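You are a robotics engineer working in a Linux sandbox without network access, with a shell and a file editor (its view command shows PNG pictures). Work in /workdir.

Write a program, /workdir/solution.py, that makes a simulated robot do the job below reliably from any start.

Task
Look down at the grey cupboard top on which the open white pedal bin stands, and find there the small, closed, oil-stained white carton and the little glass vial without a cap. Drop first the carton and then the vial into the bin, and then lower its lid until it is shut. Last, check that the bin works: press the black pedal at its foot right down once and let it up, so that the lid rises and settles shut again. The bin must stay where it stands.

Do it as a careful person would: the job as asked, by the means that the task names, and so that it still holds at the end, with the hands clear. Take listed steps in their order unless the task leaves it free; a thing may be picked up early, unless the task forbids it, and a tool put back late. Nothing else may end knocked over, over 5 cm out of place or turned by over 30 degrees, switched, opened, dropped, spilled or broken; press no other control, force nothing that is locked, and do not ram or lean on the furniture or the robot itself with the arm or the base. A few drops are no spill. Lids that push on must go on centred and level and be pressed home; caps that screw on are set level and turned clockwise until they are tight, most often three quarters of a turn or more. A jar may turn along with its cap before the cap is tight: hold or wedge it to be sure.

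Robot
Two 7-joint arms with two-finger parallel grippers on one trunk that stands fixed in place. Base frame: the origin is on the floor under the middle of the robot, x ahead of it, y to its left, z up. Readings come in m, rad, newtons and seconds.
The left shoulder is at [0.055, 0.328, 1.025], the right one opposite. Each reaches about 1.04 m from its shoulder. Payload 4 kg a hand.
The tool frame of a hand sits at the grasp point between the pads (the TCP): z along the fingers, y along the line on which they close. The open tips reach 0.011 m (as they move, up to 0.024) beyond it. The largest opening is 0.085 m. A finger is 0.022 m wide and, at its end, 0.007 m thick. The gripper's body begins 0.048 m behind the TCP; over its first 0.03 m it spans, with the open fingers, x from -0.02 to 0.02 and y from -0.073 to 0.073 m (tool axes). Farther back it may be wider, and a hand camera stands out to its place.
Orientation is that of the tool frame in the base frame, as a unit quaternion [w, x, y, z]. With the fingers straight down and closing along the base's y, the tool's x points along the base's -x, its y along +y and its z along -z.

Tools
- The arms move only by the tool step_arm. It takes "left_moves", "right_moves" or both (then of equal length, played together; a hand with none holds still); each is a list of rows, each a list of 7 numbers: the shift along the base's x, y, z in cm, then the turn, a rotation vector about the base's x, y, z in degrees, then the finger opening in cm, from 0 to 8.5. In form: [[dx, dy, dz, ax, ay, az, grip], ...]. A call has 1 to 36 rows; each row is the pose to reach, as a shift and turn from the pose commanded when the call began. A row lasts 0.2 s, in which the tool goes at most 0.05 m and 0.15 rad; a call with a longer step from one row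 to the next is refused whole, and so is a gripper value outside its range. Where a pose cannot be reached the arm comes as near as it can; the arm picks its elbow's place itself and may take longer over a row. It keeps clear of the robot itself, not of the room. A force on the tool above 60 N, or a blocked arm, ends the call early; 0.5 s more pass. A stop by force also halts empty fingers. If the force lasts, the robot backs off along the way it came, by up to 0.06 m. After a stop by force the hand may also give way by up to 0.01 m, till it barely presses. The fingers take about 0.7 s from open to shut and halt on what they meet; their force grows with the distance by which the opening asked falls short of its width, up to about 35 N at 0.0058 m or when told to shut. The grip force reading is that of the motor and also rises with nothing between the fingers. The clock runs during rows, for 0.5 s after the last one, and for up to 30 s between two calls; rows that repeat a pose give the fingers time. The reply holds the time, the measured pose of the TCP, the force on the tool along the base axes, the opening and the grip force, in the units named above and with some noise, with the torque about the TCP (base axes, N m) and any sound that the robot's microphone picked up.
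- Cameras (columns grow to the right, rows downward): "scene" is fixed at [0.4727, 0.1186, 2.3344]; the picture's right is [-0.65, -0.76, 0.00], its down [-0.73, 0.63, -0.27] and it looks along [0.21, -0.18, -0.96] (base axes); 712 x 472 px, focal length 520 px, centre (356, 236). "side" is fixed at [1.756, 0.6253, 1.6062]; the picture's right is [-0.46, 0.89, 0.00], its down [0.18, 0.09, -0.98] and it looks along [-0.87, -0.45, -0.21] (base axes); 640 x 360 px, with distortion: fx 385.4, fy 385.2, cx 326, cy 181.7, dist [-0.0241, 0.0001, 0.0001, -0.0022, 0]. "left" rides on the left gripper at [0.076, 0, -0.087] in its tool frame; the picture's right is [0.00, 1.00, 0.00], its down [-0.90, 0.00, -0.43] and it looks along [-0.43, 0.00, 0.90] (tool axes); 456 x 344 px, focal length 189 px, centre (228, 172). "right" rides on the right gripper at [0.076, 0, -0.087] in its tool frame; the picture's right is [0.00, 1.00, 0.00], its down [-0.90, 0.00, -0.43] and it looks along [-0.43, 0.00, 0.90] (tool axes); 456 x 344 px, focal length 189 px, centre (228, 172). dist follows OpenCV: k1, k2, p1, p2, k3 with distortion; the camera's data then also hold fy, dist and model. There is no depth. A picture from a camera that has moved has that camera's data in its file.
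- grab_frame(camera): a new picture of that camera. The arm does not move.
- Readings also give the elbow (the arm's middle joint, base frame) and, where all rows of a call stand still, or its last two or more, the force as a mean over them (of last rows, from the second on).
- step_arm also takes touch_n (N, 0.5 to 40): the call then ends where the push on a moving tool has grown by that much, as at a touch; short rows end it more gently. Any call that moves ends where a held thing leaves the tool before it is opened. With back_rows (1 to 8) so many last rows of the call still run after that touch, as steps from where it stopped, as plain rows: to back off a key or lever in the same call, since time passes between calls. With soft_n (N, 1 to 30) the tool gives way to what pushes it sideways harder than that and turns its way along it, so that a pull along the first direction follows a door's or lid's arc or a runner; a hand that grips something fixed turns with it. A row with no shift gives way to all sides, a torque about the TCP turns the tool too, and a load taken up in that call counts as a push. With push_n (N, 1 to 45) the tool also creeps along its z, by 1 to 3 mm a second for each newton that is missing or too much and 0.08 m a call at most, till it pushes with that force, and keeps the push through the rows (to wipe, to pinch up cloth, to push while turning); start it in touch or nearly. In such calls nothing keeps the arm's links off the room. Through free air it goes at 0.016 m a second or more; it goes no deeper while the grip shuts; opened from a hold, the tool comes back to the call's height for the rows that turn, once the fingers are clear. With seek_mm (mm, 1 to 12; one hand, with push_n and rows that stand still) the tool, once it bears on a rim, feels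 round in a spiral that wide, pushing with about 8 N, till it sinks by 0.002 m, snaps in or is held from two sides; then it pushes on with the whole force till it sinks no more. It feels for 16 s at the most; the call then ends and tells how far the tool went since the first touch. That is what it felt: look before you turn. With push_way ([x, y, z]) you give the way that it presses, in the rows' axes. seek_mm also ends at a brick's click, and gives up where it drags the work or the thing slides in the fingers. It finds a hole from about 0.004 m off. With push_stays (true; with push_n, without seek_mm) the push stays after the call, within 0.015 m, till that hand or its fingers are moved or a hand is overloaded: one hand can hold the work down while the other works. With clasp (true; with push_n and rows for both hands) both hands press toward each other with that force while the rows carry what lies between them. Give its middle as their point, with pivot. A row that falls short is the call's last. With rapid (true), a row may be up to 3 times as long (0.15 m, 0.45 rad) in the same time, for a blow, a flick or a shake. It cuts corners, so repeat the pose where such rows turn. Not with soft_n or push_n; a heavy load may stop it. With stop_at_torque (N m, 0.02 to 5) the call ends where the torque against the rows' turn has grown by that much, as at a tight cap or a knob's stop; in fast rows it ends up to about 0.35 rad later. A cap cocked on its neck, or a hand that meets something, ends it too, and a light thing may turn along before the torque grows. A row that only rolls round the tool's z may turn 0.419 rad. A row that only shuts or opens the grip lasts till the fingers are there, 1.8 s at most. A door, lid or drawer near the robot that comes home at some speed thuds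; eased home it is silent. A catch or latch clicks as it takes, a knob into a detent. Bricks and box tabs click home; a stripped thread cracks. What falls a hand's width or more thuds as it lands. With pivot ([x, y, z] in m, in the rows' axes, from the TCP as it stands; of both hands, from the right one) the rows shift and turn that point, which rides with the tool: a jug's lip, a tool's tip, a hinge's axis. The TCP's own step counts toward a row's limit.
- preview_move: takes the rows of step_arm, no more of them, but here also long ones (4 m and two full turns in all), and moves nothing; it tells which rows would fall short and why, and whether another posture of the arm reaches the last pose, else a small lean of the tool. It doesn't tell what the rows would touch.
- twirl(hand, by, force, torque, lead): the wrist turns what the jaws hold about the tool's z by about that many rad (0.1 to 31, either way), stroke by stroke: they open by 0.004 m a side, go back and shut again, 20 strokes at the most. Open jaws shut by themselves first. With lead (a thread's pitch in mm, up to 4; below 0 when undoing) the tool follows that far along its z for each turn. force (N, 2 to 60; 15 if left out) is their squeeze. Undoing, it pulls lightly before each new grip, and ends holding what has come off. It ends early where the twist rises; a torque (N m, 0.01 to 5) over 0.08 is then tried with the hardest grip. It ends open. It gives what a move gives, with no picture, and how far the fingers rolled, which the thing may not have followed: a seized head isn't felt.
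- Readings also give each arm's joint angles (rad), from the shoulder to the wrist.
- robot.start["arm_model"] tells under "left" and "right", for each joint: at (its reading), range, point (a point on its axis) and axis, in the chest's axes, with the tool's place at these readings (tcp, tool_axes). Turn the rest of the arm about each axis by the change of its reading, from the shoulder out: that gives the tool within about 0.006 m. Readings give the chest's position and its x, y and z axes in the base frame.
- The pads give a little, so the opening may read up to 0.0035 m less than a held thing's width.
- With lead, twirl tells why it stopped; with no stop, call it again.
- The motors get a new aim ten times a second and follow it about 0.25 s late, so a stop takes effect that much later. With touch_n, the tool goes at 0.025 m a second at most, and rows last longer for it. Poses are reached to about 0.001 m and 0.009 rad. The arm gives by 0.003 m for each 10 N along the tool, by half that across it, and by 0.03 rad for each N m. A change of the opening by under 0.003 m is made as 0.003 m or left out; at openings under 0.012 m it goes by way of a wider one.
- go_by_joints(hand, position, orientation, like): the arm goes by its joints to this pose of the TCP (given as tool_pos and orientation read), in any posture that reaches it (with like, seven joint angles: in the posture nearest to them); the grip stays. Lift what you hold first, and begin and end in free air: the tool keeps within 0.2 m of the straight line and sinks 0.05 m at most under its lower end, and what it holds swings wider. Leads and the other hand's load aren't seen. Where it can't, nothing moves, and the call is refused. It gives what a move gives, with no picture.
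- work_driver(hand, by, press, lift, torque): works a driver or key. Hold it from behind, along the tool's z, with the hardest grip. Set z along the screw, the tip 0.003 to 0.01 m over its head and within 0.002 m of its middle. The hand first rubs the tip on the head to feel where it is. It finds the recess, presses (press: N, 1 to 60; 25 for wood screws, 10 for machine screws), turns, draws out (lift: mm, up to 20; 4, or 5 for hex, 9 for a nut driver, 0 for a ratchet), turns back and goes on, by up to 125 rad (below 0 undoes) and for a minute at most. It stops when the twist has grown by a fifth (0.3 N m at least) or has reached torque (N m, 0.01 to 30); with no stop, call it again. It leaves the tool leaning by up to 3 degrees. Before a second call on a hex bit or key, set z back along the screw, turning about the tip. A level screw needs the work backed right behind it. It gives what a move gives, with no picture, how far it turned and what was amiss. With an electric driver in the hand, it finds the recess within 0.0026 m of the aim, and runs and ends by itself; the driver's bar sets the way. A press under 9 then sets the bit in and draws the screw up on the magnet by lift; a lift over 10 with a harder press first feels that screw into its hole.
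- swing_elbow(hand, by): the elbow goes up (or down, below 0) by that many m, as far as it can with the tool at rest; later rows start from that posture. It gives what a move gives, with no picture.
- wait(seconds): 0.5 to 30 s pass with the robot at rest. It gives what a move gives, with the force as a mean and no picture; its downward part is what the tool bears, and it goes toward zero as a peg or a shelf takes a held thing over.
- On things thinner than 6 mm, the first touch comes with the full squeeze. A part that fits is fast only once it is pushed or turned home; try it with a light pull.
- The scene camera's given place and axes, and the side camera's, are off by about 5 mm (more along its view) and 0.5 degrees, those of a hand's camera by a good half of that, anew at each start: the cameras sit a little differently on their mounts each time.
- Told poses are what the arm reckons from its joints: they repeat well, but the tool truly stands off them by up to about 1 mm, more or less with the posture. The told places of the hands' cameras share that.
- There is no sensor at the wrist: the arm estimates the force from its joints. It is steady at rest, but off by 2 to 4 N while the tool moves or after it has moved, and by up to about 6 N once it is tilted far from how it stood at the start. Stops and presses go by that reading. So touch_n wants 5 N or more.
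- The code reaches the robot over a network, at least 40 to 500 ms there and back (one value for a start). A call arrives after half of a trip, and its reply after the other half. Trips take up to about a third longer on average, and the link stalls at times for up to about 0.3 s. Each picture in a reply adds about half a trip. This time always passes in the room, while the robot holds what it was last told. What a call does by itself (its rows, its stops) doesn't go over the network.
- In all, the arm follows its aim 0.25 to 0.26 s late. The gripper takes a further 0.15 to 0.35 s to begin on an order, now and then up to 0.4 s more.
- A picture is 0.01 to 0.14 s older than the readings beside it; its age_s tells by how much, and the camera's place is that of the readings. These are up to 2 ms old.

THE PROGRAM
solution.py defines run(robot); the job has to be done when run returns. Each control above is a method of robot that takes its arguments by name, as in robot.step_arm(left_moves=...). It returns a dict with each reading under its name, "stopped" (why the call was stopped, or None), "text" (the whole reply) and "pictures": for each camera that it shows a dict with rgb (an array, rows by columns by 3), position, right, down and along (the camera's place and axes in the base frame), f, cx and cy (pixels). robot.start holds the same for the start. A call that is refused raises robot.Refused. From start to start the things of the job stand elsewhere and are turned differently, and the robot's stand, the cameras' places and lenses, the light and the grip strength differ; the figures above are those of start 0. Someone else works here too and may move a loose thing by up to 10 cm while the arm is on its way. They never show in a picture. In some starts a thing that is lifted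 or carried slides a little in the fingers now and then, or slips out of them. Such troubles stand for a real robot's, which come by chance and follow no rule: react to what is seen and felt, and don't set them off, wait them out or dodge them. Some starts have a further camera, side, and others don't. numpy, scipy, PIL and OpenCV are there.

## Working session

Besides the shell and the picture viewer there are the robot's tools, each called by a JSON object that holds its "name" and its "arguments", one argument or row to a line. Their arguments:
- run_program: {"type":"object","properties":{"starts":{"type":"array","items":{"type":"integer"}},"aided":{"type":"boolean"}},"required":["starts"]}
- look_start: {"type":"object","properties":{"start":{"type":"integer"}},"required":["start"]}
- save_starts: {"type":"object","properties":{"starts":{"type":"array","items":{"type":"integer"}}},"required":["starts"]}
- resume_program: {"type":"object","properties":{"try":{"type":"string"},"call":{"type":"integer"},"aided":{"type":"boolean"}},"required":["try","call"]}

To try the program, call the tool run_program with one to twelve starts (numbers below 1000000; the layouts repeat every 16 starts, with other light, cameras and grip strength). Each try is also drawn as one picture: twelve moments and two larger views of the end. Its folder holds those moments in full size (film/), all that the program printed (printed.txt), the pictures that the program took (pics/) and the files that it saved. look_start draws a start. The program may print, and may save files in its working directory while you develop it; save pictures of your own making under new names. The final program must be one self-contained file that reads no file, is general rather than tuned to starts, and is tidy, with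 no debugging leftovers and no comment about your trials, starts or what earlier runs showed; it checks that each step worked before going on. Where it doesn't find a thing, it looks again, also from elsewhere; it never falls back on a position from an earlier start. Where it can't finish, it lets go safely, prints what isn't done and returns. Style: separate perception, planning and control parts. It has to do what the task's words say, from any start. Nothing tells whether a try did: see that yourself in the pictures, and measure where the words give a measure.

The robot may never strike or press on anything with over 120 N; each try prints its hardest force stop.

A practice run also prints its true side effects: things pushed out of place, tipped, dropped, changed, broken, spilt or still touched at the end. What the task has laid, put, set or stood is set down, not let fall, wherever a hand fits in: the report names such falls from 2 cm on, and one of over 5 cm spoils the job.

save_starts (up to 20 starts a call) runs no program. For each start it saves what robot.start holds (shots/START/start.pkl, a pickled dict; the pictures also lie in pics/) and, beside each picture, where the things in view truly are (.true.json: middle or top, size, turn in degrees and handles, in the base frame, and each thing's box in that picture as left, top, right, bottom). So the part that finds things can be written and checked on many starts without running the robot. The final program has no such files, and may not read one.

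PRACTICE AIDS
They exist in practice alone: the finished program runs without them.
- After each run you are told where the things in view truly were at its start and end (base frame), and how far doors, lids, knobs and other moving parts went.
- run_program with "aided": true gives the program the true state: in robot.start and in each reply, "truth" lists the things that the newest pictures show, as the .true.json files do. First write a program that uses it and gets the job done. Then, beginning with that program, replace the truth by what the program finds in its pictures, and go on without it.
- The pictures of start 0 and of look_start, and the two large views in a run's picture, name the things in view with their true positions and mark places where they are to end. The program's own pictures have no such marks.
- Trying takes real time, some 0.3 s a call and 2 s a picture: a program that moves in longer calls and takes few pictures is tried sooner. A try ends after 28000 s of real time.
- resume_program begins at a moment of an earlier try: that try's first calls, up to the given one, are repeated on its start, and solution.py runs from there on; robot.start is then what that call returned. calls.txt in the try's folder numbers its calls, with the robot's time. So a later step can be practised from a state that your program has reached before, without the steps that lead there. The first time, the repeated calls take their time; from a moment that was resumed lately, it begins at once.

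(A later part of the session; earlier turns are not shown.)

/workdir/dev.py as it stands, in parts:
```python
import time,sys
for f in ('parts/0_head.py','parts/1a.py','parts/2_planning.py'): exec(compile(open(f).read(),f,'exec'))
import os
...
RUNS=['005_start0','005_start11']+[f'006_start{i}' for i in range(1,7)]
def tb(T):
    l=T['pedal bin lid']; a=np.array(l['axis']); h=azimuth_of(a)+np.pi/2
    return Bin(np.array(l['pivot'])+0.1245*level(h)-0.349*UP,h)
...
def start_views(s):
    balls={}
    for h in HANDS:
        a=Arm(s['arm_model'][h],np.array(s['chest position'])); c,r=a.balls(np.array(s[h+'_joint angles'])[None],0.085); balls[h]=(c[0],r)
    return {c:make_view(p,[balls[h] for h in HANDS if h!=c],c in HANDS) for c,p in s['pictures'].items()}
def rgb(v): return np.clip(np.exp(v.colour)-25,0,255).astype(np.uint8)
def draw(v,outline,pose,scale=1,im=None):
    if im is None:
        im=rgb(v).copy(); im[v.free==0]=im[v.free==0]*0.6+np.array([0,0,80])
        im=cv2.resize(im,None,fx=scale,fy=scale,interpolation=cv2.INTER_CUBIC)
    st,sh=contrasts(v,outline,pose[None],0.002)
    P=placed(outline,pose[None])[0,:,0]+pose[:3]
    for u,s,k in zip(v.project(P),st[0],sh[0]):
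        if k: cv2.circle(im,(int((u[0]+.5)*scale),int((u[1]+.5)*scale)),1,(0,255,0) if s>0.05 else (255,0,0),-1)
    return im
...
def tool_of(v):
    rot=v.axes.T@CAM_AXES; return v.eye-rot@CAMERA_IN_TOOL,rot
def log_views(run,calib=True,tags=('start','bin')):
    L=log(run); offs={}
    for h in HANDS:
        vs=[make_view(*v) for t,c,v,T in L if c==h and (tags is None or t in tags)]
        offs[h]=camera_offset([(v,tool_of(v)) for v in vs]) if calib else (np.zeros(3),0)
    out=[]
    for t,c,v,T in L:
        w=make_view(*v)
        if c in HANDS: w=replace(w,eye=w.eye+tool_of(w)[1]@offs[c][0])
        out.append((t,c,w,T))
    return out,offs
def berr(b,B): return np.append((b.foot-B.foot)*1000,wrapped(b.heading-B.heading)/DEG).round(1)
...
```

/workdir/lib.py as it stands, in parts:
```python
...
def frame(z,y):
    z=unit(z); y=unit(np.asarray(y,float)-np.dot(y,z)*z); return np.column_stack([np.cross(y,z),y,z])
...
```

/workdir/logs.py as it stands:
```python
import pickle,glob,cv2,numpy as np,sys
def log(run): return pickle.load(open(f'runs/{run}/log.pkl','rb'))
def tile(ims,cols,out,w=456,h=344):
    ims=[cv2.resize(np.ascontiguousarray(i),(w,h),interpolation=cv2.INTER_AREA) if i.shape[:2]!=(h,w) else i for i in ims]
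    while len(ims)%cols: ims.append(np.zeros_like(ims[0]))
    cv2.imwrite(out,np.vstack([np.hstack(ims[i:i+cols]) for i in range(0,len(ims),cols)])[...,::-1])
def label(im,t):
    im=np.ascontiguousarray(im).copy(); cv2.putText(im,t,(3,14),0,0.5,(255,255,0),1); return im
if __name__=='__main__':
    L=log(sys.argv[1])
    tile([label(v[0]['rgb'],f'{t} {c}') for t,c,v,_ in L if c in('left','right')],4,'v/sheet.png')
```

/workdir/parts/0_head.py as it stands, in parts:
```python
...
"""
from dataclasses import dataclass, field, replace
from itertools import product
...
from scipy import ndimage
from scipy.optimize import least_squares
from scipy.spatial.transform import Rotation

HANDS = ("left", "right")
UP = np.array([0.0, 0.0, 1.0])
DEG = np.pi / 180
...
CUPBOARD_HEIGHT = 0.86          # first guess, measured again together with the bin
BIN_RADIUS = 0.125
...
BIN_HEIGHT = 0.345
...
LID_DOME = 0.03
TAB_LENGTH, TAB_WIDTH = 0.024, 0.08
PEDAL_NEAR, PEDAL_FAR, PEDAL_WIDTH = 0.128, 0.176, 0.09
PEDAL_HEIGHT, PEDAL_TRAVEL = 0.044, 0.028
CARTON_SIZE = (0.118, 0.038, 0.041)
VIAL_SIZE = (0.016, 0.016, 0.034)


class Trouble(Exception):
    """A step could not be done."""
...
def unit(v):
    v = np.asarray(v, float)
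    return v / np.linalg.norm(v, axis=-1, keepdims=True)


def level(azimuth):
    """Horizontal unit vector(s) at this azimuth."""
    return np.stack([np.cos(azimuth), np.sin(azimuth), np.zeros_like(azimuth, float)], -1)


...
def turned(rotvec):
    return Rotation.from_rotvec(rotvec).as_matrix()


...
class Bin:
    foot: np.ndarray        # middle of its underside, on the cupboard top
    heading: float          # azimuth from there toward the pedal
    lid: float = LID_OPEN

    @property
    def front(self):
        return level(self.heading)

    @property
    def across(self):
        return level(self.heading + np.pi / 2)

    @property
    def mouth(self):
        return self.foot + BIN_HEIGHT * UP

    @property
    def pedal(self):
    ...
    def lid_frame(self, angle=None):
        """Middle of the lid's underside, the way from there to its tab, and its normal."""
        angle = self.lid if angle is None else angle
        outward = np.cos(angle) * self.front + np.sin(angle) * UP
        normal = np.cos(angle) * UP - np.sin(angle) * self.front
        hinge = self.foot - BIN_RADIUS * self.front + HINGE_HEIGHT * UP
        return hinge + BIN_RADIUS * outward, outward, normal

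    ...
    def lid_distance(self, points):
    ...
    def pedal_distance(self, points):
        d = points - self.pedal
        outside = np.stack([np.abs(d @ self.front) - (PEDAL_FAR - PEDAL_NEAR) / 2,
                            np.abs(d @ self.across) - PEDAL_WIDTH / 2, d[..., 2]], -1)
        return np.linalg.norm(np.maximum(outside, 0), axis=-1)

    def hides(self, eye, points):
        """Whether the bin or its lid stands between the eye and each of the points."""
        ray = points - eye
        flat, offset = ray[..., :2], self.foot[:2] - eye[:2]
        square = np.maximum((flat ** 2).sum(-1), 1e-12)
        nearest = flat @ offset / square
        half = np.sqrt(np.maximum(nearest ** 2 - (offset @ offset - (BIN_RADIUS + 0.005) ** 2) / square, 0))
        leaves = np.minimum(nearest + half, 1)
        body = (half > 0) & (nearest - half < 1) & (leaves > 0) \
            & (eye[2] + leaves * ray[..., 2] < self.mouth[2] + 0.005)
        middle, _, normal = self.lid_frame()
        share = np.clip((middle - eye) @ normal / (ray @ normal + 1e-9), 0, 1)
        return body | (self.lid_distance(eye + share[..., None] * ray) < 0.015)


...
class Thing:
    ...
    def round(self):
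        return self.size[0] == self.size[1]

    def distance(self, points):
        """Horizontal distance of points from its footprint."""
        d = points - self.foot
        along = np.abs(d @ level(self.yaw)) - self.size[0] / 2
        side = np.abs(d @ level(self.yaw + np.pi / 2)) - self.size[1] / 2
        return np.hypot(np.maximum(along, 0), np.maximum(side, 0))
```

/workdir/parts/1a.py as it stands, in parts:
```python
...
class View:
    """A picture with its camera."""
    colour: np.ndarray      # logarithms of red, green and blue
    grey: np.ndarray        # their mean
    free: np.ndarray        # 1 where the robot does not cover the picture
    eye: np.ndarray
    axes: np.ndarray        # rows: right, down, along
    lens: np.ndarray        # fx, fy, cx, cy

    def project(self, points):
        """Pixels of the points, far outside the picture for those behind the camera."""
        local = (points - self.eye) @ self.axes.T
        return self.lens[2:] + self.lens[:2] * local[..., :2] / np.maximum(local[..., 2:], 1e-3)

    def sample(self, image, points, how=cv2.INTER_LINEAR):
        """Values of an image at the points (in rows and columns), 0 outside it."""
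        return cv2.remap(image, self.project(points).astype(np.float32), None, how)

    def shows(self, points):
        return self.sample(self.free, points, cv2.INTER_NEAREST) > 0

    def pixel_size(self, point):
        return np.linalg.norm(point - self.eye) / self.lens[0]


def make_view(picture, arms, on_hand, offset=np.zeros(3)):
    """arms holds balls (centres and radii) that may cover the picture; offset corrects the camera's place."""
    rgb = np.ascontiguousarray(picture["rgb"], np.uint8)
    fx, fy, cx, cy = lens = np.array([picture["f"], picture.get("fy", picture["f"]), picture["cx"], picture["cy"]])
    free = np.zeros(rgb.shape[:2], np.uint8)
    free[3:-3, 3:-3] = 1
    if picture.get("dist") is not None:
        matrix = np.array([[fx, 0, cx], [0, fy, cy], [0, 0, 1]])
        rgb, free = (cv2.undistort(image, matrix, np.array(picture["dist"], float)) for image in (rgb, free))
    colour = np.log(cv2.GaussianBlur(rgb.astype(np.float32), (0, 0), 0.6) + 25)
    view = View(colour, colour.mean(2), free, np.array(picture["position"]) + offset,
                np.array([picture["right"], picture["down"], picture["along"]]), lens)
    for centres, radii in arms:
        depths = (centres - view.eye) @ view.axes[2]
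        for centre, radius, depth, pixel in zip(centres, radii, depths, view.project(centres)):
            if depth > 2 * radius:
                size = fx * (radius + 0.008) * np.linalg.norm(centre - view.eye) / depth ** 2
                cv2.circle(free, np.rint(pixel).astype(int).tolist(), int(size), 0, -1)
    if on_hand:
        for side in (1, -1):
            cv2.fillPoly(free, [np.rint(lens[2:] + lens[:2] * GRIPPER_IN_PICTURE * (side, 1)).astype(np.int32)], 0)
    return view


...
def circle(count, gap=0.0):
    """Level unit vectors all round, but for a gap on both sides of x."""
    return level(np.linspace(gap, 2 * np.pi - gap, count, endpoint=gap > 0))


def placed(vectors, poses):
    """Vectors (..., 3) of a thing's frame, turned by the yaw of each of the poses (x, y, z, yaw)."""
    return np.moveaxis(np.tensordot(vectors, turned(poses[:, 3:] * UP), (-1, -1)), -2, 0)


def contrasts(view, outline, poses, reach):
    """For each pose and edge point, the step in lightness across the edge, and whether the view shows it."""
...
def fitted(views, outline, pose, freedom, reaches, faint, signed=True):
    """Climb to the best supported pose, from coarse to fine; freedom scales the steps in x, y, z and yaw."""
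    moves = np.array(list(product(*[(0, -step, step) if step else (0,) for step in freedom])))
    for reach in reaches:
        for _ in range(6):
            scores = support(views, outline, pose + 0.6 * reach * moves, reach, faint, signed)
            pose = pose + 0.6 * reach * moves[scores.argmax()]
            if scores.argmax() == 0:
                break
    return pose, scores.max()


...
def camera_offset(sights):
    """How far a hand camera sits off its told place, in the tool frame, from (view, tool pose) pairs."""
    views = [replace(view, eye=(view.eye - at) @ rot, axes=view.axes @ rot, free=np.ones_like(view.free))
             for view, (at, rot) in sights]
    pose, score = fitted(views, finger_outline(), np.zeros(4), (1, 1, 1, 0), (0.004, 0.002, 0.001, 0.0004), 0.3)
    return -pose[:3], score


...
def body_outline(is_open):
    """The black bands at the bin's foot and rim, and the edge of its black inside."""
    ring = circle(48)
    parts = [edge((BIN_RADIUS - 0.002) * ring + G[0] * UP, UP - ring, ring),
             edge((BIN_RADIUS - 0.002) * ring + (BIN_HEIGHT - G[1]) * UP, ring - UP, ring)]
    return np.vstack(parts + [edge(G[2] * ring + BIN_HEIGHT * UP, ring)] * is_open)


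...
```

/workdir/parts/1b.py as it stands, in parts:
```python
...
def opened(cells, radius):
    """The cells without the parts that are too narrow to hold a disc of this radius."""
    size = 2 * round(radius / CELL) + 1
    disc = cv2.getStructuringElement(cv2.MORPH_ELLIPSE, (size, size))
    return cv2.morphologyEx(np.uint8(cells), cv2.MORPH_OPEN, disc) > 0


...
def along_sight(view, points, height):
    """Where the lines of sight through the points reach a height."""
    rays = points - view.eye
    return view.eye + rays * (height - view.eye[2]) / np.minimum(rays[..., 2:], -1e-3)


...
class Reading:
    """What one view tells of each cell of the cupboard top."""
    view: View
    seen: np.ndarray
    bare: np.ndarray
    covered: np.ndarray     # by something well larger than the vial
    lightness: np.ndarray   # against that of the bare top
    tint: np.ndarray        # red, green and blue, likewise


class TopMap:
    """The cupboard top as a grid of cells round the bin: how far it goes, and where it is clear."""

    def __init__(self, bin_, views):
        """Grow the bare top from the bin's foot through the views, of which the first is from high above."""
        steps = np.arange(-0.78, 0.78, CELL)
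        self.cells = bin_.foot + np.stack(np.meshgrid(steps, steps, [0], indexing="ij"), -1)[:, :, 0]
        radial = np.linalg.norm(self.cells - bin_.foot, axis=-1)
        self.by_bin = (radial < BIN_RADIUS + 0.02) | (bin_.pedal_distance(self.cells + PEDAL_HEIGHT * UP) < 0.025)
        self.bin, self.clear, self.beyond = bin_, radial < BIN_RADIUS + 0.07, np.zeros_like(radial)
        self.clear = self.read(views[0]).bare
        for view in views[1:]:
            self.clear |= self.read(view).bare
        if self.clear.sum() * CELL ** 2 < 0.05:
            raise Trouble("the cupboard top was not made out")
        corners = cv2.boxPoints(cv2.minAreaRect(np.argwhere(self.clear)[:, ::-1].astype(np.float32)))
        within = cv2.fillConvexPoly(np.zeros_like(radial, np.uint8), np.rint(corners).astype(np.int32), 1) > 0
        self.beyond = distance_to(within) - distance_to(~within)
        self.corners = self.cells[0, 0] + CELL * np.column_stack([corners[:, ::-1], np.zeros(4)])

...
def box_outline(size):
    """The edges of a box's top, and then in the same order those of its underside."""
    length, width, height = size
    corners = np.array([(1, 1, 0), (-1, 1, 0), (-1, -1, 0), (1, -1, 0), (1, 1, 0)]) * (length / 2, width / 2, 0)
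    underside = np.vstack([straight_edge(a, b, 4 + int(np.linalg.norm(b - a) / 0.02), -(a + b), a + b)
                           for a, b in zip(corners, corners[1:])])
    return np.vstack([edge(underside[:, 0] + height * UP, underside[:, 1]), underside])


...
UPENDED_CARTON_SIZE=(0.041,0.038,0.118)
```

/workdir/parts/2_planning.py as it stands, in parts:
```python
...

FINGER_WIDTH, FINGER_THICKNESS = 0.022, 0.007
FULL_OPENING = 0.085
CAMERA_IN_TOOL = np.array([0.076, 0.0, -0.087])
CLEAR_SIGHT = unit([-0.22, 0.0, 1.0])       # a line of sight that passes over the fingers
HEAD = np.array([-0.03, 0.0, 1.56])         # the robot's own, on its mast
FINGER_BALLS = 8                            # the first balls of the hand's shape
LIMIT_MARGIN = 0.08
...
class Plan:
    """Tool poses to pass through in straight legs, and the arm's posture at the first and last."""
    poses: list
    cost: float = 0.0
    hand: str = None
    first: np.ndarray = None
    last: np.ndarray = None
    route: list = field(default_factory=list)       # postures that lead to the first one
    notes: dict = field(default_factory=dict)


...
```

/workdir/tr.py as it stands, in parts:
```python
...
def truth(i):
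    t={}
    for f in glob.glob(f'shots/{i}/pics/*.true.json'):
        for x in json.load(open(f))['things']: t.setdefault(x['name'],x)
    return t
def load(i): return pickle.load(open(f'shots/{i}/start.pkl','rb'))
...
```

View /workdir/v/sheet.png

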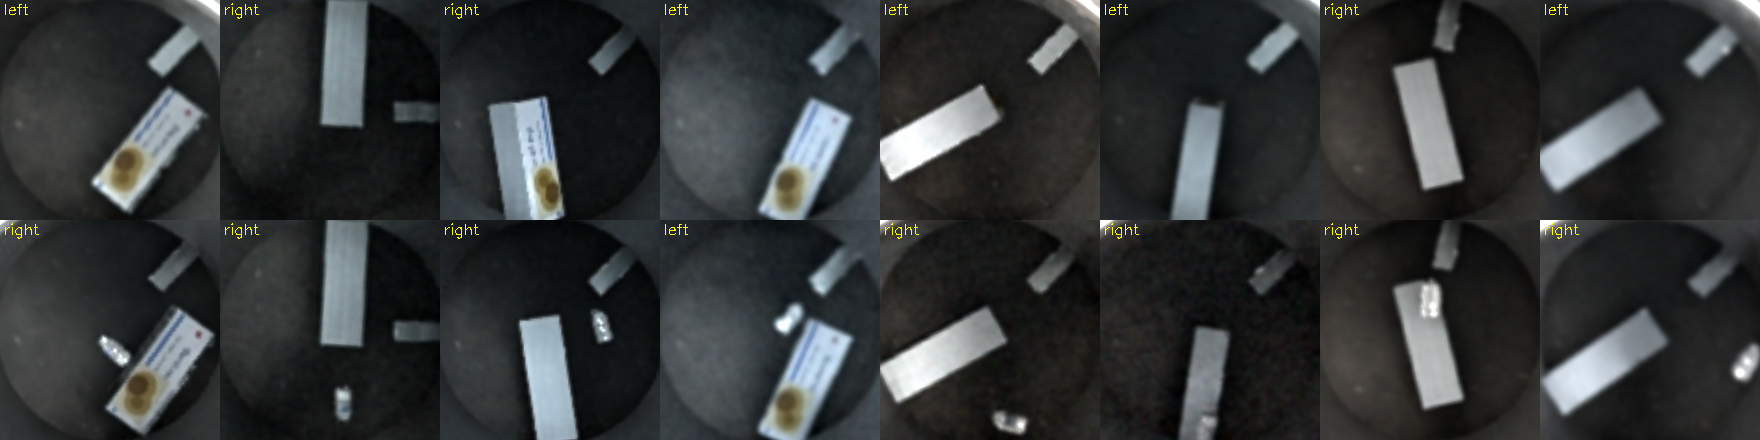

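```bash
cd /workdir && mv parts/1a.py parts/old1a.txt && mv parts/1b.py parts/old1b.txt && cat > parts/1_perception.py <<'EOF'


# ---------------------------------------------------------------- perception: pictures and outlines

# What the open gripper covers of its own camera's picture: one half, in focal lengths from the centre.
GRIPPER_IN_PICTURE = np.array([(0, 0.61), (0.24, 0.61), (0.41, 0.7), (0.41, 0.62), (0.32, 0.4), (0.32, 0.11),
                               (0.58, 0.11), (0.7, 0.33), (0.86, 0.41), (1, 0.38), (1.6, 0.72), (1.6, 1.5), (0, 1.5)])
CLEAR_EDGE, FAINT_EDGE = 0.3, 0.06      # steps in log lightness: black against light, and light against grey


@dataclass(frozen=True)
class View:
    """A picture with its camera."""
    colour: np.ndarray      # logarithms of red, green and blue
    grey: np.ndarray        # their mean
    free: np.ndarray        # 1 where the robot does not cover the picture
    eye: np.ndarray
    axes: np.ndarray        # rows: right, down, along
    lens: np.ndarray        # fx, fy, cx, cy

    def project(self, points):
        """Pixels of the points, far outside the picture for those behind the camera."""
        local = (points - self.eye) @ self.axes.T
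        return self.lens[2:] + self.lens[:2] * local[..., :2] / np.maximum(local[..., 2:], 1e-3)

    def sample(self, image, points, how=cv2.INTER_LINEAR):
        """Values of an image at rows and columns of points, 0 outside it."""
        return cv2.remap(image, self.project(points).astype(np.float32), None, how)

    def shows(self, points):
        return self.sample(self.free, points, cv2.INTER_NEAREST) > 0

    def pixel_size(self, point):
        return np.linalg.norm(point - self.eye) / self.lens[0]

    def along_sight(self, points, height):
        """Where the lines of sight through the points reach a height."""
        rays = points - self.eye
        return self.eye + rays * (height - self.eye[2]) / np.minimum(rays[..., 2:], -1e-3)


def make_view(picture, arms, on_hand, offset):
    """arms holds balls (centres and radii) that may cover the picture; offset corrects the camera's place."""
    rgb = np.ascontiguousarray(picture["rgb"], np.uint8)
    fx, fy, cx, cy = lens = np.array([picture["f"], picture.get("fy", picture["f"]), picture["cx"], picture["cy"]])
    free = np.zeros(rgb.shape[:2], np.uint8)
    free[3:-3, 3:-3] = 1
    if picture.get("dist") is not None:
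        matrix = np.array([[fx, 0, cx], [0, fy, cy], [0, 0, 1]])
        rgb, free = (cv2.undistort(image, matrix, np.array(picture["dist"], float)) for image in (rgb, free))
    colour = np.log(cv2.GaussianBlur(rgb.astype(np.float32), (0, 0), 0.6) + 25)
    view = View(colour, colour.mean(2), free, np.array(picture["position"]) + offset,
                np.array([picture["right"], picture["down"], picture["along"]]), lens)
    for centres, radii in arms:
        depths = (centres - view.eye) @ view.axes[2]
        for centre, radius, depth, pixel in zip(centres, radii, depths, view.project(centres)):
            if depth > 2 * radius:
                size = fx * (radius + 0.008) * np.linalg.norm(centre - view.eye) / depth ** 2
                cv2.circle(free, np.rint(pixel).astype(int).tolist(), int(size), 0, -1)
    if on_hand:
        for side in (1, -1):
            cv2.fillPoly(free, [np.rint(lens[2:] + lens[:2] * GRIPPER_IN_PICTURE * (side, 1)).astype(np.int32)], 0)
    return view


def edge(points, lighter, facing=0):
    """An outline: for each point, in a thing's own frame, its place, the way to the edge's lighter side
    and the way it faces (0 where it shows from all sides)."""
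    return np.stack(np.broadcast_arrays(points, unit(lighter), facing), 1)


def straight_edge(start, end, count, lighter, facing=0):
    return edge(np.linspace(start, end, count + 2)[1:-1], lighter, facing)


def circle(count, gap=0.0):
    """Level unit vectors all round, but for a gap on both sides of x."""
    return level(np.linspace(gap, 2 * np.pi - gap, count, endpoint=gap > 0))


def oriented(outline, poses):
    """An outline turned by the yaw of each of the poses (x, y, z, yaw)."""
    return np.moveaxis(np.tensordot(outline, turned(poses[:, 3:] * UP), (-1, -1)), -2, 0)


def edge_strengths(view, outline, poses, reach, half):
    """For each pose and point, the step in lightness across the edge (-1 to 1), and whether it is in view."""
    points, ways, facing = np.moveaxis(oriented(outline, poses), 2, 0)
    points = points + poses[:, None, :3]
    ways = ways * max(reach, view.pixel_size(points[0].mean(0)))
    shown = view.shows(points + ways) & view.shows(points - ways) & (((view.eye - points) * facing).sum(-1) >= 0)
    steps = (view.sample(view.grey, points + ways) - view.sample(view.grey, points - ways)) * shown
    return steps / (np.abs(steps) + half), shown


def support(views, outline, poses, reach, half, signed=True):
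    """How well the views bear out an outline at each pose, up to 1; a step of the size half counts half."""
    strengths, shown = map(np.hstack, zip(*(edge_strengths(view, outline, poses, reach, half) for view in views)))
    return (strengths if signed else np.abs(strengths)).sum(1) / np.maximum(shown.sum(1), 0.3 * len(outline))


def fitted(views, outline, pose, freedom, reaches, half, signed=True):
    """Climb to the best supported pose, from coarse to fine; freedom scales the steps in x, y, z and yaw."""
    moves = 0.6 * np.array(list(product(*[(0, -step, step) if step else (0,) for step in freedom])))
    for reach in reaches:
        for _ in range(6):
            scores = support(views, outline, pose + reach * moves, reach, half, signed)
            pose = pose + reach * moves[scores.argmax()]
            if scores.argmax() == 0:
                break
    return pose, scores.max()


def hand_camera_offset(sights):
    """How far a hand's camera sits off its told place, in the tool frame.

    It is read from where the open fingertips show in the (view, tool pose) pairs.
    """
    side, inner, outer, tip = FINGER_WIDTH / 2, FULL_OPENING / 2, FULL_OPENING / 2 + FINGER_THICKNESS, 0.0095
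    finger = np.vstack([straight_edge((side, inner, tip), (side, outer, tip), 5, (1, 0, 1)),
                        straight_edge((side, inner, tip), (-side, inner, tip), 8, (0, -1, 1)),
                        straight_edge((-side, inner, tip), (-side, inner, tip - 0.034), 10, (-1, -1, 0)),
                        straight_edge((side, outer, tip), (side, outer, tip - 0.012), 5, (1, 1, 0))])
    views = [replace(view, eye=(view.eye - at) @ rot, axes=view.axes @ rot, free=np.ones_like(view.free))
             for view, (at, rot) in sights]
    pose, _ = fitted(views, np.vstack([finger, finger * (1, -1, 1)]), np.zeros(4), (1, 1, 1, 0),
                     (0.004, 0.002, 0.001, 0.0004), CLEAR_EDGE)
    return -pose[:3]


# ---------------------------------------------------------------- perception: the bin

def body_outline(is_open):
    """The black bands at the bin's foot and rim, and the edge of its black inside."""
    ring = circle(48)
    wall = (BIN_RADIUS - 0.002) * ring
    bands = [edge(wall + 0.022 * UP, UP - ring, ring), edge(wall + (BIN_HEIGHT - 0.007) * UP, ring - UP, ring)]
    return np.vstack(bands + [edge(wall - 0.0055 * ring + BIN_HEIGHT * UP, ring, UP)] * is_open)


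def pedal_outline():
    side, root, height, facing = PEDAL_WIDTH / 2, PEDAL_NEAR + 0.015, PEDAL_HEIGHT - 0.003, (1, 0, 0.1)
    return np.vstack([
        straight_edge((PEDAL_NEAR, -side, PEDAL_HEIGHT), (PEDAL_NEAR, side, PEDAL_HEIGHT), 6, (-1, 0, 1), facing),
        straight_edge((PEDAL_FAR, -side, height), (PEDAL_FAR, side, height), 8, (1, 0, 0), facing),
        straight_edge((root, side, height), (PEDAL_FAR, side, height), 6, (0, 1, 0), facing),
        straight_edge((root, -side, height), (PEDAL_FAR, -side, height), 6, (0, -1, 0), facing)])


def lid_outline(angle):
    """The white lid's rim, its two faces as they show from the side, and its dark tab."""
    middle, outward, normal = Bin(np.zeros(3), 0.0).lid_frame(angle)
    rim, inner = circle(30, 25 * DEG), BIN_RADIUS / 2 * circle(10)
    near, far, side = BIN_RADIUS, BIN_RADIUS + TAB_LENGTH, TAB_WIDTH / 2
    outline = np.vstack([edge(BIN_RADIUS * rim, -rim), edge(inner, UP), edge(inner + 0.8 * LID_DOME * UP, -UP),
                         straight_edge((near, -side, 0), (near, side, 0), 5, (-1, 0, 0)),
                         straight_edge((far, -side, 0), (far, side, 0), 5, (1, 0, 0)),
                         straight_edge((near, side, 0), (far, side, 0), 3, (0, 1, 0)),
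                         straight_edge((near, -side, 0), (far, -side, 0), 3, (0, -1, 0))])
    outline = outline @ np.array([outward, (0, 1, 0), normal])
    outline[:, 0] += middle
    return outline


def bin_outline(lid):
    return np.vstack([body_outline(lid > 0), pedal_outline(), lid_outline(lid)])


def fit_bin(views, guess, finest):
    """The bin that stands near a guess, at whatever heading, and its support."""
    outline, reaches = bin_outline(guess.lid), np.geomspace(0.016, finest, 5)
    poses = np.append(guess.foot, 0) + np.outer(np.arange(0, 360, 5) * DEG, (0, 0, 0, 1))
    pose = poses[support(views, outline, poses, 0.015, CLEAR_EDGE).argmax()]
    pose, score = fitted(views, outline, pose, (1, 1, 1, 6), reaches, CLEAR_EDGE)
    return replace(guess, foot=pose[:3], heading=pose[3]), score


def find_bin(views):
    """The open bin, sought wherever the arms reach, and its support."""
    places = np.array(list(product(np.arange(0.3, 1.05, 0.02), np.arange(-0.8, 0.8, 0.02), [CUPBOARD_HEIGHT], [0])))
    scores = support(views, body_outline(True), places, 0.02, 2 * CLEAR_EDGE)
    found = []
    for _ in range(3):
        place = places[scores.argmax()]
        scores[np.linalg.norm(places - place, axis=1) < 0.08] = -1
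        found.append(fit_bin(views, Bin(place[:3], 0.0), 0.006))
    return max(found, key=lambda entry: entry[1])


def fixed_camera_offset(view, bin_):
    """The shift of a fixed camera that brings the bin in its picture to where it is known to stand."""
    pose, score = fitted([view], bin_outline(bin_.lid), bin_.pose, (1, 1, 1, 0), (0.024, 0.012, 0.006, 0.003), CLEAR_EDGE)
    return (bin_.foot - pose[:3]) * (score > 0.25)


def lid_angle(views, bin_):
    angles = np.arange(0, 98, 2) * DEG
    return max(angles, key=lambda angle: support(views, lid_outline(angle), bin_.pose[None], 0.006, CLEAR_EDGE)[0])


def lies_in_bin(view, bin_, name):
    """Whether a light patch of the thing's size shows on the bin's black floor, beside the pedal's lever."""
    step = 0.002
    along, side = np.meshgrid(*[np.arange(-0.1, 0.1, step)] * 2)
    cells = bin_.foot + 0.04 * UP + along[..., None] * bin_.front + side[..., None] * bin_.across
    floor = view.shows(cells) & (np.hypot(along, side) < 0.1) & ((along < 0.04) | (np.abs(side) > 0.02))
    grey = view.sample(view.grey, cells)
    if not floor.any():
        return False
    areas = np.bincount(ndimage.label(floor & (grey > np.median(grey[floor]) + 0.3))[0].ravel())[1:] * step ** 2
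    least, most = (0.0015, 0.012) if name == "carton" else (0.0001, 0.001)
    return bool(((areas > least) & (areas < most)).any())


# ---------------------------------------------------------------- perception: the cupboard top

CELL = 0.003


def opened(cells, radius):
    """The cells without the parts that are too narrow to hold a disc of this radius."""
    size = 2 * round(radius / CELL) + 1
    disc = cv2.getStructuringElement(cv2.MORPH_ELLIPSE, (size, size))
    return cv2.morphologyEx(np.uint8(cells), cv2.MORPH_OPEN, disc) > 0


def distance_to(cells):
    return np.minimum(cv2.distanceTransform(np.uint8(~cells), cv2.DIST_L2, 5) * CELL, 2)


@dataclass(frozen=True)
class Reading:
    """What one view tells of each cell of the cupboard top."""
    view: View
    seen: np.ndarray
    bare: np.ndarray
    covered: np.ndarray     # by something well larger than the vial
    lightness: np.ndarray   # against that of the bare top
    tint: np.ndarray        # red, green and blue, likewise


class TopMap:
    """The cupboard top as a grid of cells round the bin: how far it goes, and where it is clear."""

    def __init__(self, bin_, views):
        """Grow the bare top from the bin's foot through the views, of which the first is from high above."""
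        steps = np.arange(-0.78, 0.78, CELL)
        self.bin = bin_
        self.cells = bin_.foot + np.stack(np.meshgrid(steps, steps, [0], indexing="ij"), -1)[:, :, 0]
        radial = np.linalg.norm(self.cells - bin_.foot, axis=-1)
        self.round_bin = radial < BIN_RADIUS + 0.07
        self.at_bin = (radial < BIN_RADIUS + 0.02) | (bin_.pedal_distance(self.cells + PEDAL_HEIGHT * UP) < 0.025)
        self.clear, self.beyond = np.zeros_like(self.at_bin), np.zeros_like(radial)
        for view in views:
            self.clear |= self.read(view).bare
        if self.clear.sum() * CELL ** 2 < 0.05:
            raise Trouble("the cupboard top was not made out")
        corners = cv2.boxPoints(cv2.minAreaRect(np.argwhere(self.clear)[:, ::-1].astype(np.float32)))
        within = cv2.fillConvexPoly(np.zeros_like(radial, np.uint8), np.rint(corners).astype(np.int32), 1) > 0
        self.corners = self.cells[0, 0] + CELL * np.column_stack([corners[:, ::-1], np.zeros(4)])
        self.beyond = distance_to(within) - distance_to(~within)
        self.to_clutter = self.measure_clutter()

    def measure_clutter(self):
        return distance_to(opened(~self.clear & ~self.at_bin & (self.beyond < -0.025), 0.011))

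    def at(self, grid, points):
        index = np.clip(np.rint((points[..., :2] - self.cells[0, 0, :2]) / CELL).astype(int), 0, len(grid) - 1)
        return grid[index[..., 0], index[..., 1]]

    def spots(self):
        """Places to look at that together cover the top."""
        origin, a, b = self.corners[0], self.corners[1] - self.corners[0], self.corners[3] - self.corners[0]
        shares = [(np.arange(n) + 0.5) / n for n in np.ceil(np.linalg.norm([a, b], axis=1) / 0.28)]
        spots = [origin + s * a + t * b for s, t in product(*shares)]
        return [spot for spot in spots if not self.at(self.at_bin, spot)]

    def read(self, view):
        """The bare top is the smooth stretch of the picture that reaches, and looks like, the clear cells."""
        smooth = cv2.GaussianBlur(view.colour, (0, 0), 1.1)
        slope = np.sqrt(sum(np.square(part) for part in np.gradient(smooth, axis=(0, 1))).mean(2))
        flat = cv2.morphologyEx(np.uint8((slope < 0.012) & (view.free > 0)), cv2.MORPH_OPEN, np.ones((3, 3)))
        patches = cv2.dilate(np.float32(cv2.connectedComponents(flat, connectivity=4)[1]), np.ones((5, 5)))
        rays = view.eye - self.cells
        steep = rays[..., 2] > 0.5 * np.hypot(rays[..., 0], rays[..., 1])
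        seen = view.shows(self.cells) & steep & (self.beyond < 0.05)
        seen[seen] = ~self.bin.hides(view.eye, self.cells[seen])
        patches = view.sample(patches, self.cells, cv2.INTER_NEAREST).astype(int) * seen
        colours = view.sample(smooth, self.cells)
        usable = (patches > 0) & ~self.at_bin
        known = usable & (distance_to(~self.clear) > 0.015 if self.clear.any() else self.round_bin)
        if known.sum() < 100:
            return Reading(view, *np.zeros((4, *seen.shape), bool), np.zeros_like(colours))
        colours -= np.percentile(colours[known], 65, axis=0)
        lightness = colours.mean(-1)
        tint = colours - lightness[..., None]
        alike = (patches > 0) & (np.abs(tint).max(-1) < 0.07) & (np.abs(lightness) < 0.5)
        seeds = (known | usable & self.round_bin) & alike & (np.abs(lightness) < 0.12)
        areas = np.bincount(patches.ravel()) * CELL ** 2
        bare = ((np.bincount(patches[seeds], minlength=len(areas)) > 30) & (areas > 0.008))[patches] & alike
        covered = opened(seen & ~bare & (self.beyond < -0.03), 0.012 + 2.5 * view.pixel_size(self.cells[known][0]))
        return Reading(view, seen, bare, covered, lightness, tint)

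    def renew(self, reading, thing):
        """Take over what a close view shows round a thing that is to be picked up."""
        itself = [thing.distance(reading.view.along_sight(self.cells, thing.foot[2] + share * thing.size[2])) < 0.022
                  for share in (0, 0.5, 1)]
        blocked = reading.covered & (thing.distance(self.cells) < 0.15)
        self.clear = (self.clear | reading.bare) & ~blocked | np.any(itself, 0)
        self.to_clutter = self.measure_clutter()


# ---------------------------------------------------------------- perception: the carton and the vial

def box_outline(size):
    """The edges of a box's top, and then in the same order those of its underside."""
    length, width, height = size
    corners = np.array([(1, 1, 0), (-1, 1, 0), (-1, -1, 0), (1, -1, 0), (1, 1, 0)]) * (length / 2, width / 2, 0)
    underside = np.vstack([straight_edge(a, b, 4 + int(np.linalg.norm(b - a) / 0.02), -(a + b), a + b)
                           for a, b in zip(corners, corners[1:])])
    return np.vstack([edge(underside[:, 0] + height * UP, underside[:, 1]), underside])


def carton_looks(top, reading, size, poses):
    """For each pose, how far the box's top is white or stained, times how far the cupboard round it is bare."""
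    view, feet, height = reading.view, poses[:, None, :3], top.bin.foot[2]
    upper, lower = np.split(oriented(box_outline(size), poses), 2, axis=1)
    facing = ((view.eye - feet) * lower[:, :, 2]).sum(-1, keepdims=True) > 0
    margin = 0.01 + 4 * view.pixel_size(poses[0, :3])
    outer = view.along_sight(feet + np.where(facing, lower[:, :, 0], upper[:, :, 0]) - margin * upper[:, :, 1], height)
    inner = view.along_sight(feet + upper[:, :, 0] * (0.65, 0.65, 1), height)
    lighter = top.at(reading.lightness, inner) > np.median(top.at(reading.lightness, outer), 1)[:, None] + 0.05
    tint = top.at(reading.tint, inner)
    right_colour = np.maximum(lighter & (np.abs(tint).max(-1) < 0.1), 0.7 * (tint[..., 0] > 0.08))
    room = np.where(reading.bare, 1, np.where(reading.seen & (top.beyond < -0.02), 0, 0.6))
    return (top.at(reading.seen & ~reading.bare, inner) * right_colour).mean(1) * top.at(room, outer).mean(1)


def find_cartons(top, reading):
    """What may be the carton, lying or on end, each with a score of up to 1."""
    view, found = reading.view, []
    pale = (distance_to(reading.bare | ~reading.seen | top.at_bin) > 0.008) & (reading.lightness > -0.05)
    middles = top.cells[::3, ::3][pale[::3, ::3]]
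    if not len(middles):
        return []
    for size, odds in ((CARTON_SIZE, 1), (UPENDED_CARTON_SIZE, 0.7)):
        outline = box_outline(size)
        places = view.along_sight(middles, top.bin.foot[2] + size[2]) - size[2] * UP
        poses = np.array([(*place, yaw) for place in places for yaw in np.arange(0, 180, 12) * DEG])
        scores = carton_looks(top, reading, size, poses) * (top.at(top.beyond, poses) < 0.01)
        best = np.argsort(-scores)[:400]
        poses, scores = poses[best], scores[best] * support([view], outline, poses[best], 0.006, FAINT_EDGE, False)
        for _ in range(2):
            pose = poses[scores.argmax()]
            scores[np.linalg.norm(poses[:, :3] - pose[:3], axis=1) < 0.08] = 0
            pose, edges = fitted([view], outline, pose, (1, 1, 0, 2 / size[0]), (0.006, 0.003, 0.0015), FAINT_EDGE, False)
            looks = carton_looks(top, reading, size, pose[None])[0]
            found.append((Thing("carton", pose[:3], pose[3], size), odds * edges * looks))
    return found


def find_vials(top, reading):
    """What may be the vial, each with a score of up to 1: small spots with edges in all directions."""
    view, found = reading.view, []
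    if not reading.bare.any():
        return []
    down, right = np.gradient(view.grey)
    damping = (np.hypot(down, right) + 0.03) ** 2
    a, b, c = (cv2.GaussianBlur(view.sample(part / damping, top.cells), (0, 0), 0.007 / CELL)
               for part in (down * down, down * right, right * right))
    busy, spotted = a + c, (a + c) / 2 - np.hypot((a - c) / 2, b)
    alone = (distance_to(reading.covered | top.at_bin) > 0.02) & (distance_to(~reading.seen) > 0.01)
    peaks = (spotted == ndimage.maximum_filter(spotted, 11)) & (spotted > 2 * np.median(spotted[reading.bare]) + 0.008)
    grey = (np.abs(reading.lightness) < 0.35) & (np.abs(reading.tint).max(-1) < 0.07)
    ring = circle(20)
    crown = edge(VIAL_TOP_RADIUS * ring + VIAL_SIZE[2] * UP, -ring)
    outline = np.vstack([crown, edge(VIAL_SIZE[0] / 2 * ring, -ring, ring)[::2]])
    shifts = np.array(list(product(*[np.arange(-0.014, 0.015, 0.002)] * 2, [0], [0])))
    for cell in top.cells[peaks & alone & (top.beyond < 0.01)]:
        among_grey = top.at(grey, cell + 0.028 * ring).mean()
        if among_grey < 0.6:
            continue
        isolation = 1 - top.at(busy, cell + 0.042 * ring).max() / top.at(busy, cell)
        poses = np.append(view.along_sight(cell, cell[2] + VIAL_SIZE[2] / 2) - VIAL_SIZE[2] / 2 * UP, 0) + shifts
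        scores = sum(support([view], outline, poses, 0.002, FAINT_EDGE, signed) for signed in (False, True))
        pose, edges = fitted([view], outline, poses[scores.argmax()], (1, 1, 0, 0), (0.0015, 0.001), FAINT_EDGE, False)
        shine = ndimage.uniform_filter1d(edge_strengths(view, crown, pose[None], 0.002, FAINT_EDGE)[0][0], 5, mode="wrap")
        score = among_grey * max(edges * isolation, (shine.min() + shine.mean()) / 2)
        found.append((Thing("vial", pose[:3], 0.0, VIAL_SIZE), score))
    return found


def find_things(name, top, reading, least):
    """(thing, score) for what scores at least so much, best first."""
    found = (find_cartons if name == "carton" else find_vials)(top, reading)
    return sorted((entry for entry in found if entry[1] >= least), key=lambda entry: -entry[1])
EOF
python3 - <<'EOF'
s=open('parts/0_head.py').read()
s=s.replace("from scipy.optimize import least_squares\n","").replace("dataclass, field, replace","dataclass, replace")
s=s.replace("""CARTON_SIZE = (0.118, 0.038, 0.041)
VIAL_SIZE = (0.016, 0.016, 0.034)
""","""CARTON_SIZE, UPENDED_CARTON_SIZE = (0.118, 0.038, 0.041), (0.041, 0.038, 0.118)
VIAL_SIZE, LYING_VIAL_SIZE = (0.016, 0.016, 0.034), (0.034, 0.016, 0.016)
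VIAL_TOP_RADIUS = 0.0068

# Sizes of the robot.
FINGER_WIDTH, FINGER_THICKNESS = 0.022, 0.007
FULL_OPENING = 0.085
CAMERA_IN_TOOL = np.array([0.076, 0.0, -0.087])
HEAD = np.array([-0.03, 0.0, 1.56])
""")
s=s.replace("""    @property
    def front(self):""","""    @property
    def pose(self):
        return np.append(self.foot, self.heading)

    @property
    def front(self):""")
s=s.replace("""        share = np.clip((middle - eye) @ normal / (ray @ normal + 1e-9), 0, 1)
        return body | (self.lid_distance(eye + share[..., None] * ray) < 0.015)
""","""        shares = (middle - eye) @ normal / (ray @ normal + 1e-9), ray @ (middle - eye) / (ray ** 2).sum(-1)
        return body | (self.lid_distance(eye + np.clip(shares, 0, 1)[..., None] * ray) < 0.018).any(0)
""")
open('parts/0_head.py','w').write(s)
s=open('parts/2_planning.py').read()
s=s.replace("""FINGER_WIDTH, FINGER_THICKNESS = 0.022, 0.007
FULL_OPENING = 0.085
CAMERA_IN_TOOL = np.array([0.076, 0.0, -0.087])
""","").replace("HEAD = np.array([-0.03, 0.0, 1.56])         # the robot's own, on its mast\n","")
s=s.replace("""    route: list = field(default_factory=list)       # postures that lead to the first one
    notes: dict = field(default_factory=dict)
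""","")
open('parts/2_planning.py','w').write(s)
s=open('dev.py').read()
s=s.replace("'parts/1a.py'","'parts/1_perception.py'").replace("c in HANDS) for c,p","c in HANDS,0) for c,p").replace("make_view(*v)","make_view(*v[:3],0)").replace("camera_offset([(v,tool_of(v)) for v in vs]) if","(hand_camera_offset([(v,tool_of(v)) for v in vs]),1) if").replace("contrasts(v,outline,pose[None],0.002)","edge_strengths(v,outline,pose[None],0.002,0.06)").replace("placed(","oriented(").replace("s>0.05","s>0.4")
open('dev.py','w').write(s)
EOF
cat > t5.py <<'EOF'
exec(open('dev.py').read())
for i in range(20):
    s=load(i); V=start_views(s); B=tb(truth(i)); t=time.time()
    b,sc=find_bin(list(V.values())); t=time.time()-t
    o=[(fixed_camera_offset(V[c],B)*1000).round() for c in ('scene','side')]
    V.pop('side'); b2,sc2=find_bin(list(V.values()))
    print(i,berr(b,B).round(),round(sc,2),berr(b2,B).round(),round(sc2,2),*o)
for r in RUNS:
    L,offs=log_views(r); B=tb(L[0][3])
    vs=[v for t,c,v,T in L if t=='bin']
    b,sc=fit_bin(vs,replace(B,foot=B.foot+[0.018,-0.018,0.015]),0.001)
    o={c:fixed_camera_offset(v,b) for t,c,v,T in L if t=='parked'}
    res=[]
    for tag in ('parked','shut','pressed'):
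        vs=[replace(v,eye=v.eye+o[c]) for t,c,v,T in L if t==tag]
        res.append([round(lid_angle(x,b)/DEG) for x in (vs,vs[:1],vs[1:])])
    print(r,berr(b,B),round(sc,2),res,[round(lid_angle([v],b)/DEG) for t,c,v,T in L if t=='forked'],[(lies_in_bin(v,b,'carton'),lies_in_bin(v,b,'vial')) for t,c,v,T in L if t.startswith('inside')])
EOF
python3 t5.py
```

```text
0 [ 7. -1.  4.  0.] 0.4 [ 10.  -8. -13.   0.] 0.54 [-11.   7.  18.] [16.  7.  4.]
1 [ 0. -0. 10.  2.] 0.43 [  0.   1.   6. 164.] 0.48 [13.  9. 11.] [-11.  -5.  -4.]
2 [ 3.  5. -2.  0.] 0.33 [ 15. -19.   2.   2.] 0.42 [ 0. 27. 11.] [ 0. -9. -0.]
3 [ -8. -10.   5.   1.] 0.37 [-9. -8. 10.  0.] 0.42 [ 9.  4. -4.] [32. 31.  4.]
4 [-12. -16.  29. -10.] 0.28 [ -42.  -38.   -4. -107.] 0.39 [31. 29. -4.] [-4. -4. -7.]
5 [-4.  3. -0.  1.] 0.43 [ 3.  1. -0.  2.] 0.51 [ 2.  4. -7.] [13.  0.  0.]
6 [ 8. -4. -4. -0.] 0.45 [ 7. -4.  4.  0.] 0.5 [-5.  2. -7.] [-4.  4.  4.]
7 [   1.  -17.    5. -120.] 0.39 [  1. -19.   6. -16.] 0.43 [16. 23. 11.] [-16.  20.   2.]
8 [ 1.  0.  8. -1.] 0.38 [16.  5.  3.  0.] 0.38 [ -7.   2. -13.] [-2.  2.  5.]
9 [ 3. -0.  0. -0.] 0.44 [ 7.  4. -8.  1.] 0.52 [-4. -4.  9.] [ 9.  7. 32.]
10 [ 3.  4.  3. -1.] 0.51 [ 6.  2. -1.  0.] 0.53 [-2. -5. -2.] [23.  2.  4.]
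11 [ 4.  3. 12.  1.] 0.43 [ 7. -5. -5.  0.] 0.58 [-5.  4.  7.] [-4. 25. -5.]
12 [ 0.  2.  6. 11.] 0.33 [-1. 14. -3.  1.] 0.46 [ 5. -7.  0.] [-9.  2. 11.]
13 [-27.  -8.   9.   1.] 0.34 [-19. -13.  -5.   0.] 0.53 [16. 13.  5.] [  4. -18.  11.]
14 [ 7.  8. 19. -2.] 0.25 [12. 21. -5. -1.] 0.41 [-14. -27.  11.] [31. 18. 31.]
15 [-0.  3.  1.  1.] 0.37 [  3. -12.   3.  -2.] 0.37 [22. 22. 29.] [ 2. -4.  4.]
16 [ -2. -10.   6.   2.] 0.42 [  0. -10.  -2.   0.] 0.51 [ 2. 11.  7.] [-16.  14.  -4.]
17 [ -8.   8.   2. 172.] 0.46 [ -4.   7.   4. 170.] 0.48 [18. -0.  7.] [ 5. -5.  0.]
18 [-2. -1.  4.  2.] 0.43 [-2. -2.  2.  2.] 0.44 [20.  5. 29.] [7. 4. 0.]
19 [ 0.  7. 17. -2.] 0.41 [ 9. 16.  1.  2.] 0.45 [ -4. -16.  -2.] [-2. 13. -5.]
005_start0 [  0.6   0.6  -1.2 176.7] 0.51 [[92, 96, 70], [0, 0, 0], [94, 96, 66]] [18] [(True, True), (True, True)]
005_start11 [ 1.8 -1.2 -1.8  0.9] 0.49 [[96, 96, 92], [0, 2, 0], [72, 72, 72]] [46] [(True, True), (True, True)]
006_start1 [ 2.4 -1.8  0.   0.3] 0.52 [[94, 92, 96], [4, 4, 0], [70, 70, 70]] [12] [(True, False), (True, True)]
006_start2 [   1.2   -1.2    1.2 -153.3] 0.42 [[92, 0, 92], [0, 2, 0], [68, 0, 62]] [18] [(True, True), (True, True)]
006_start3 [  1.8  -0.6  -1.2 160.6] 0.5 [[70, 62, 14], [0, 0, 2], [62, 70, 48]] [24] [(True, True), (True, True)]
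006_start4 [  0.6  -0.6  -0.  167.6] 0.41 [[96, 86, 96], [0, 0, 2], [96, 62, 96]] [70] [(True, True), (True, True)]
006_start5 [  1.2  -1.2  -1.8 161.6] 0.45 [[36, 36, 46], [2, 4, 0], [88, 92, 88]] [24] [(True, True), (True, True)]
006_start6 [  1.2  -1.2  -1.8 160.7] 0.37 [[96, 96, 48], [4, 2, 4], [90, 96, 56]] [64] [(True, False), (True, True)]
```

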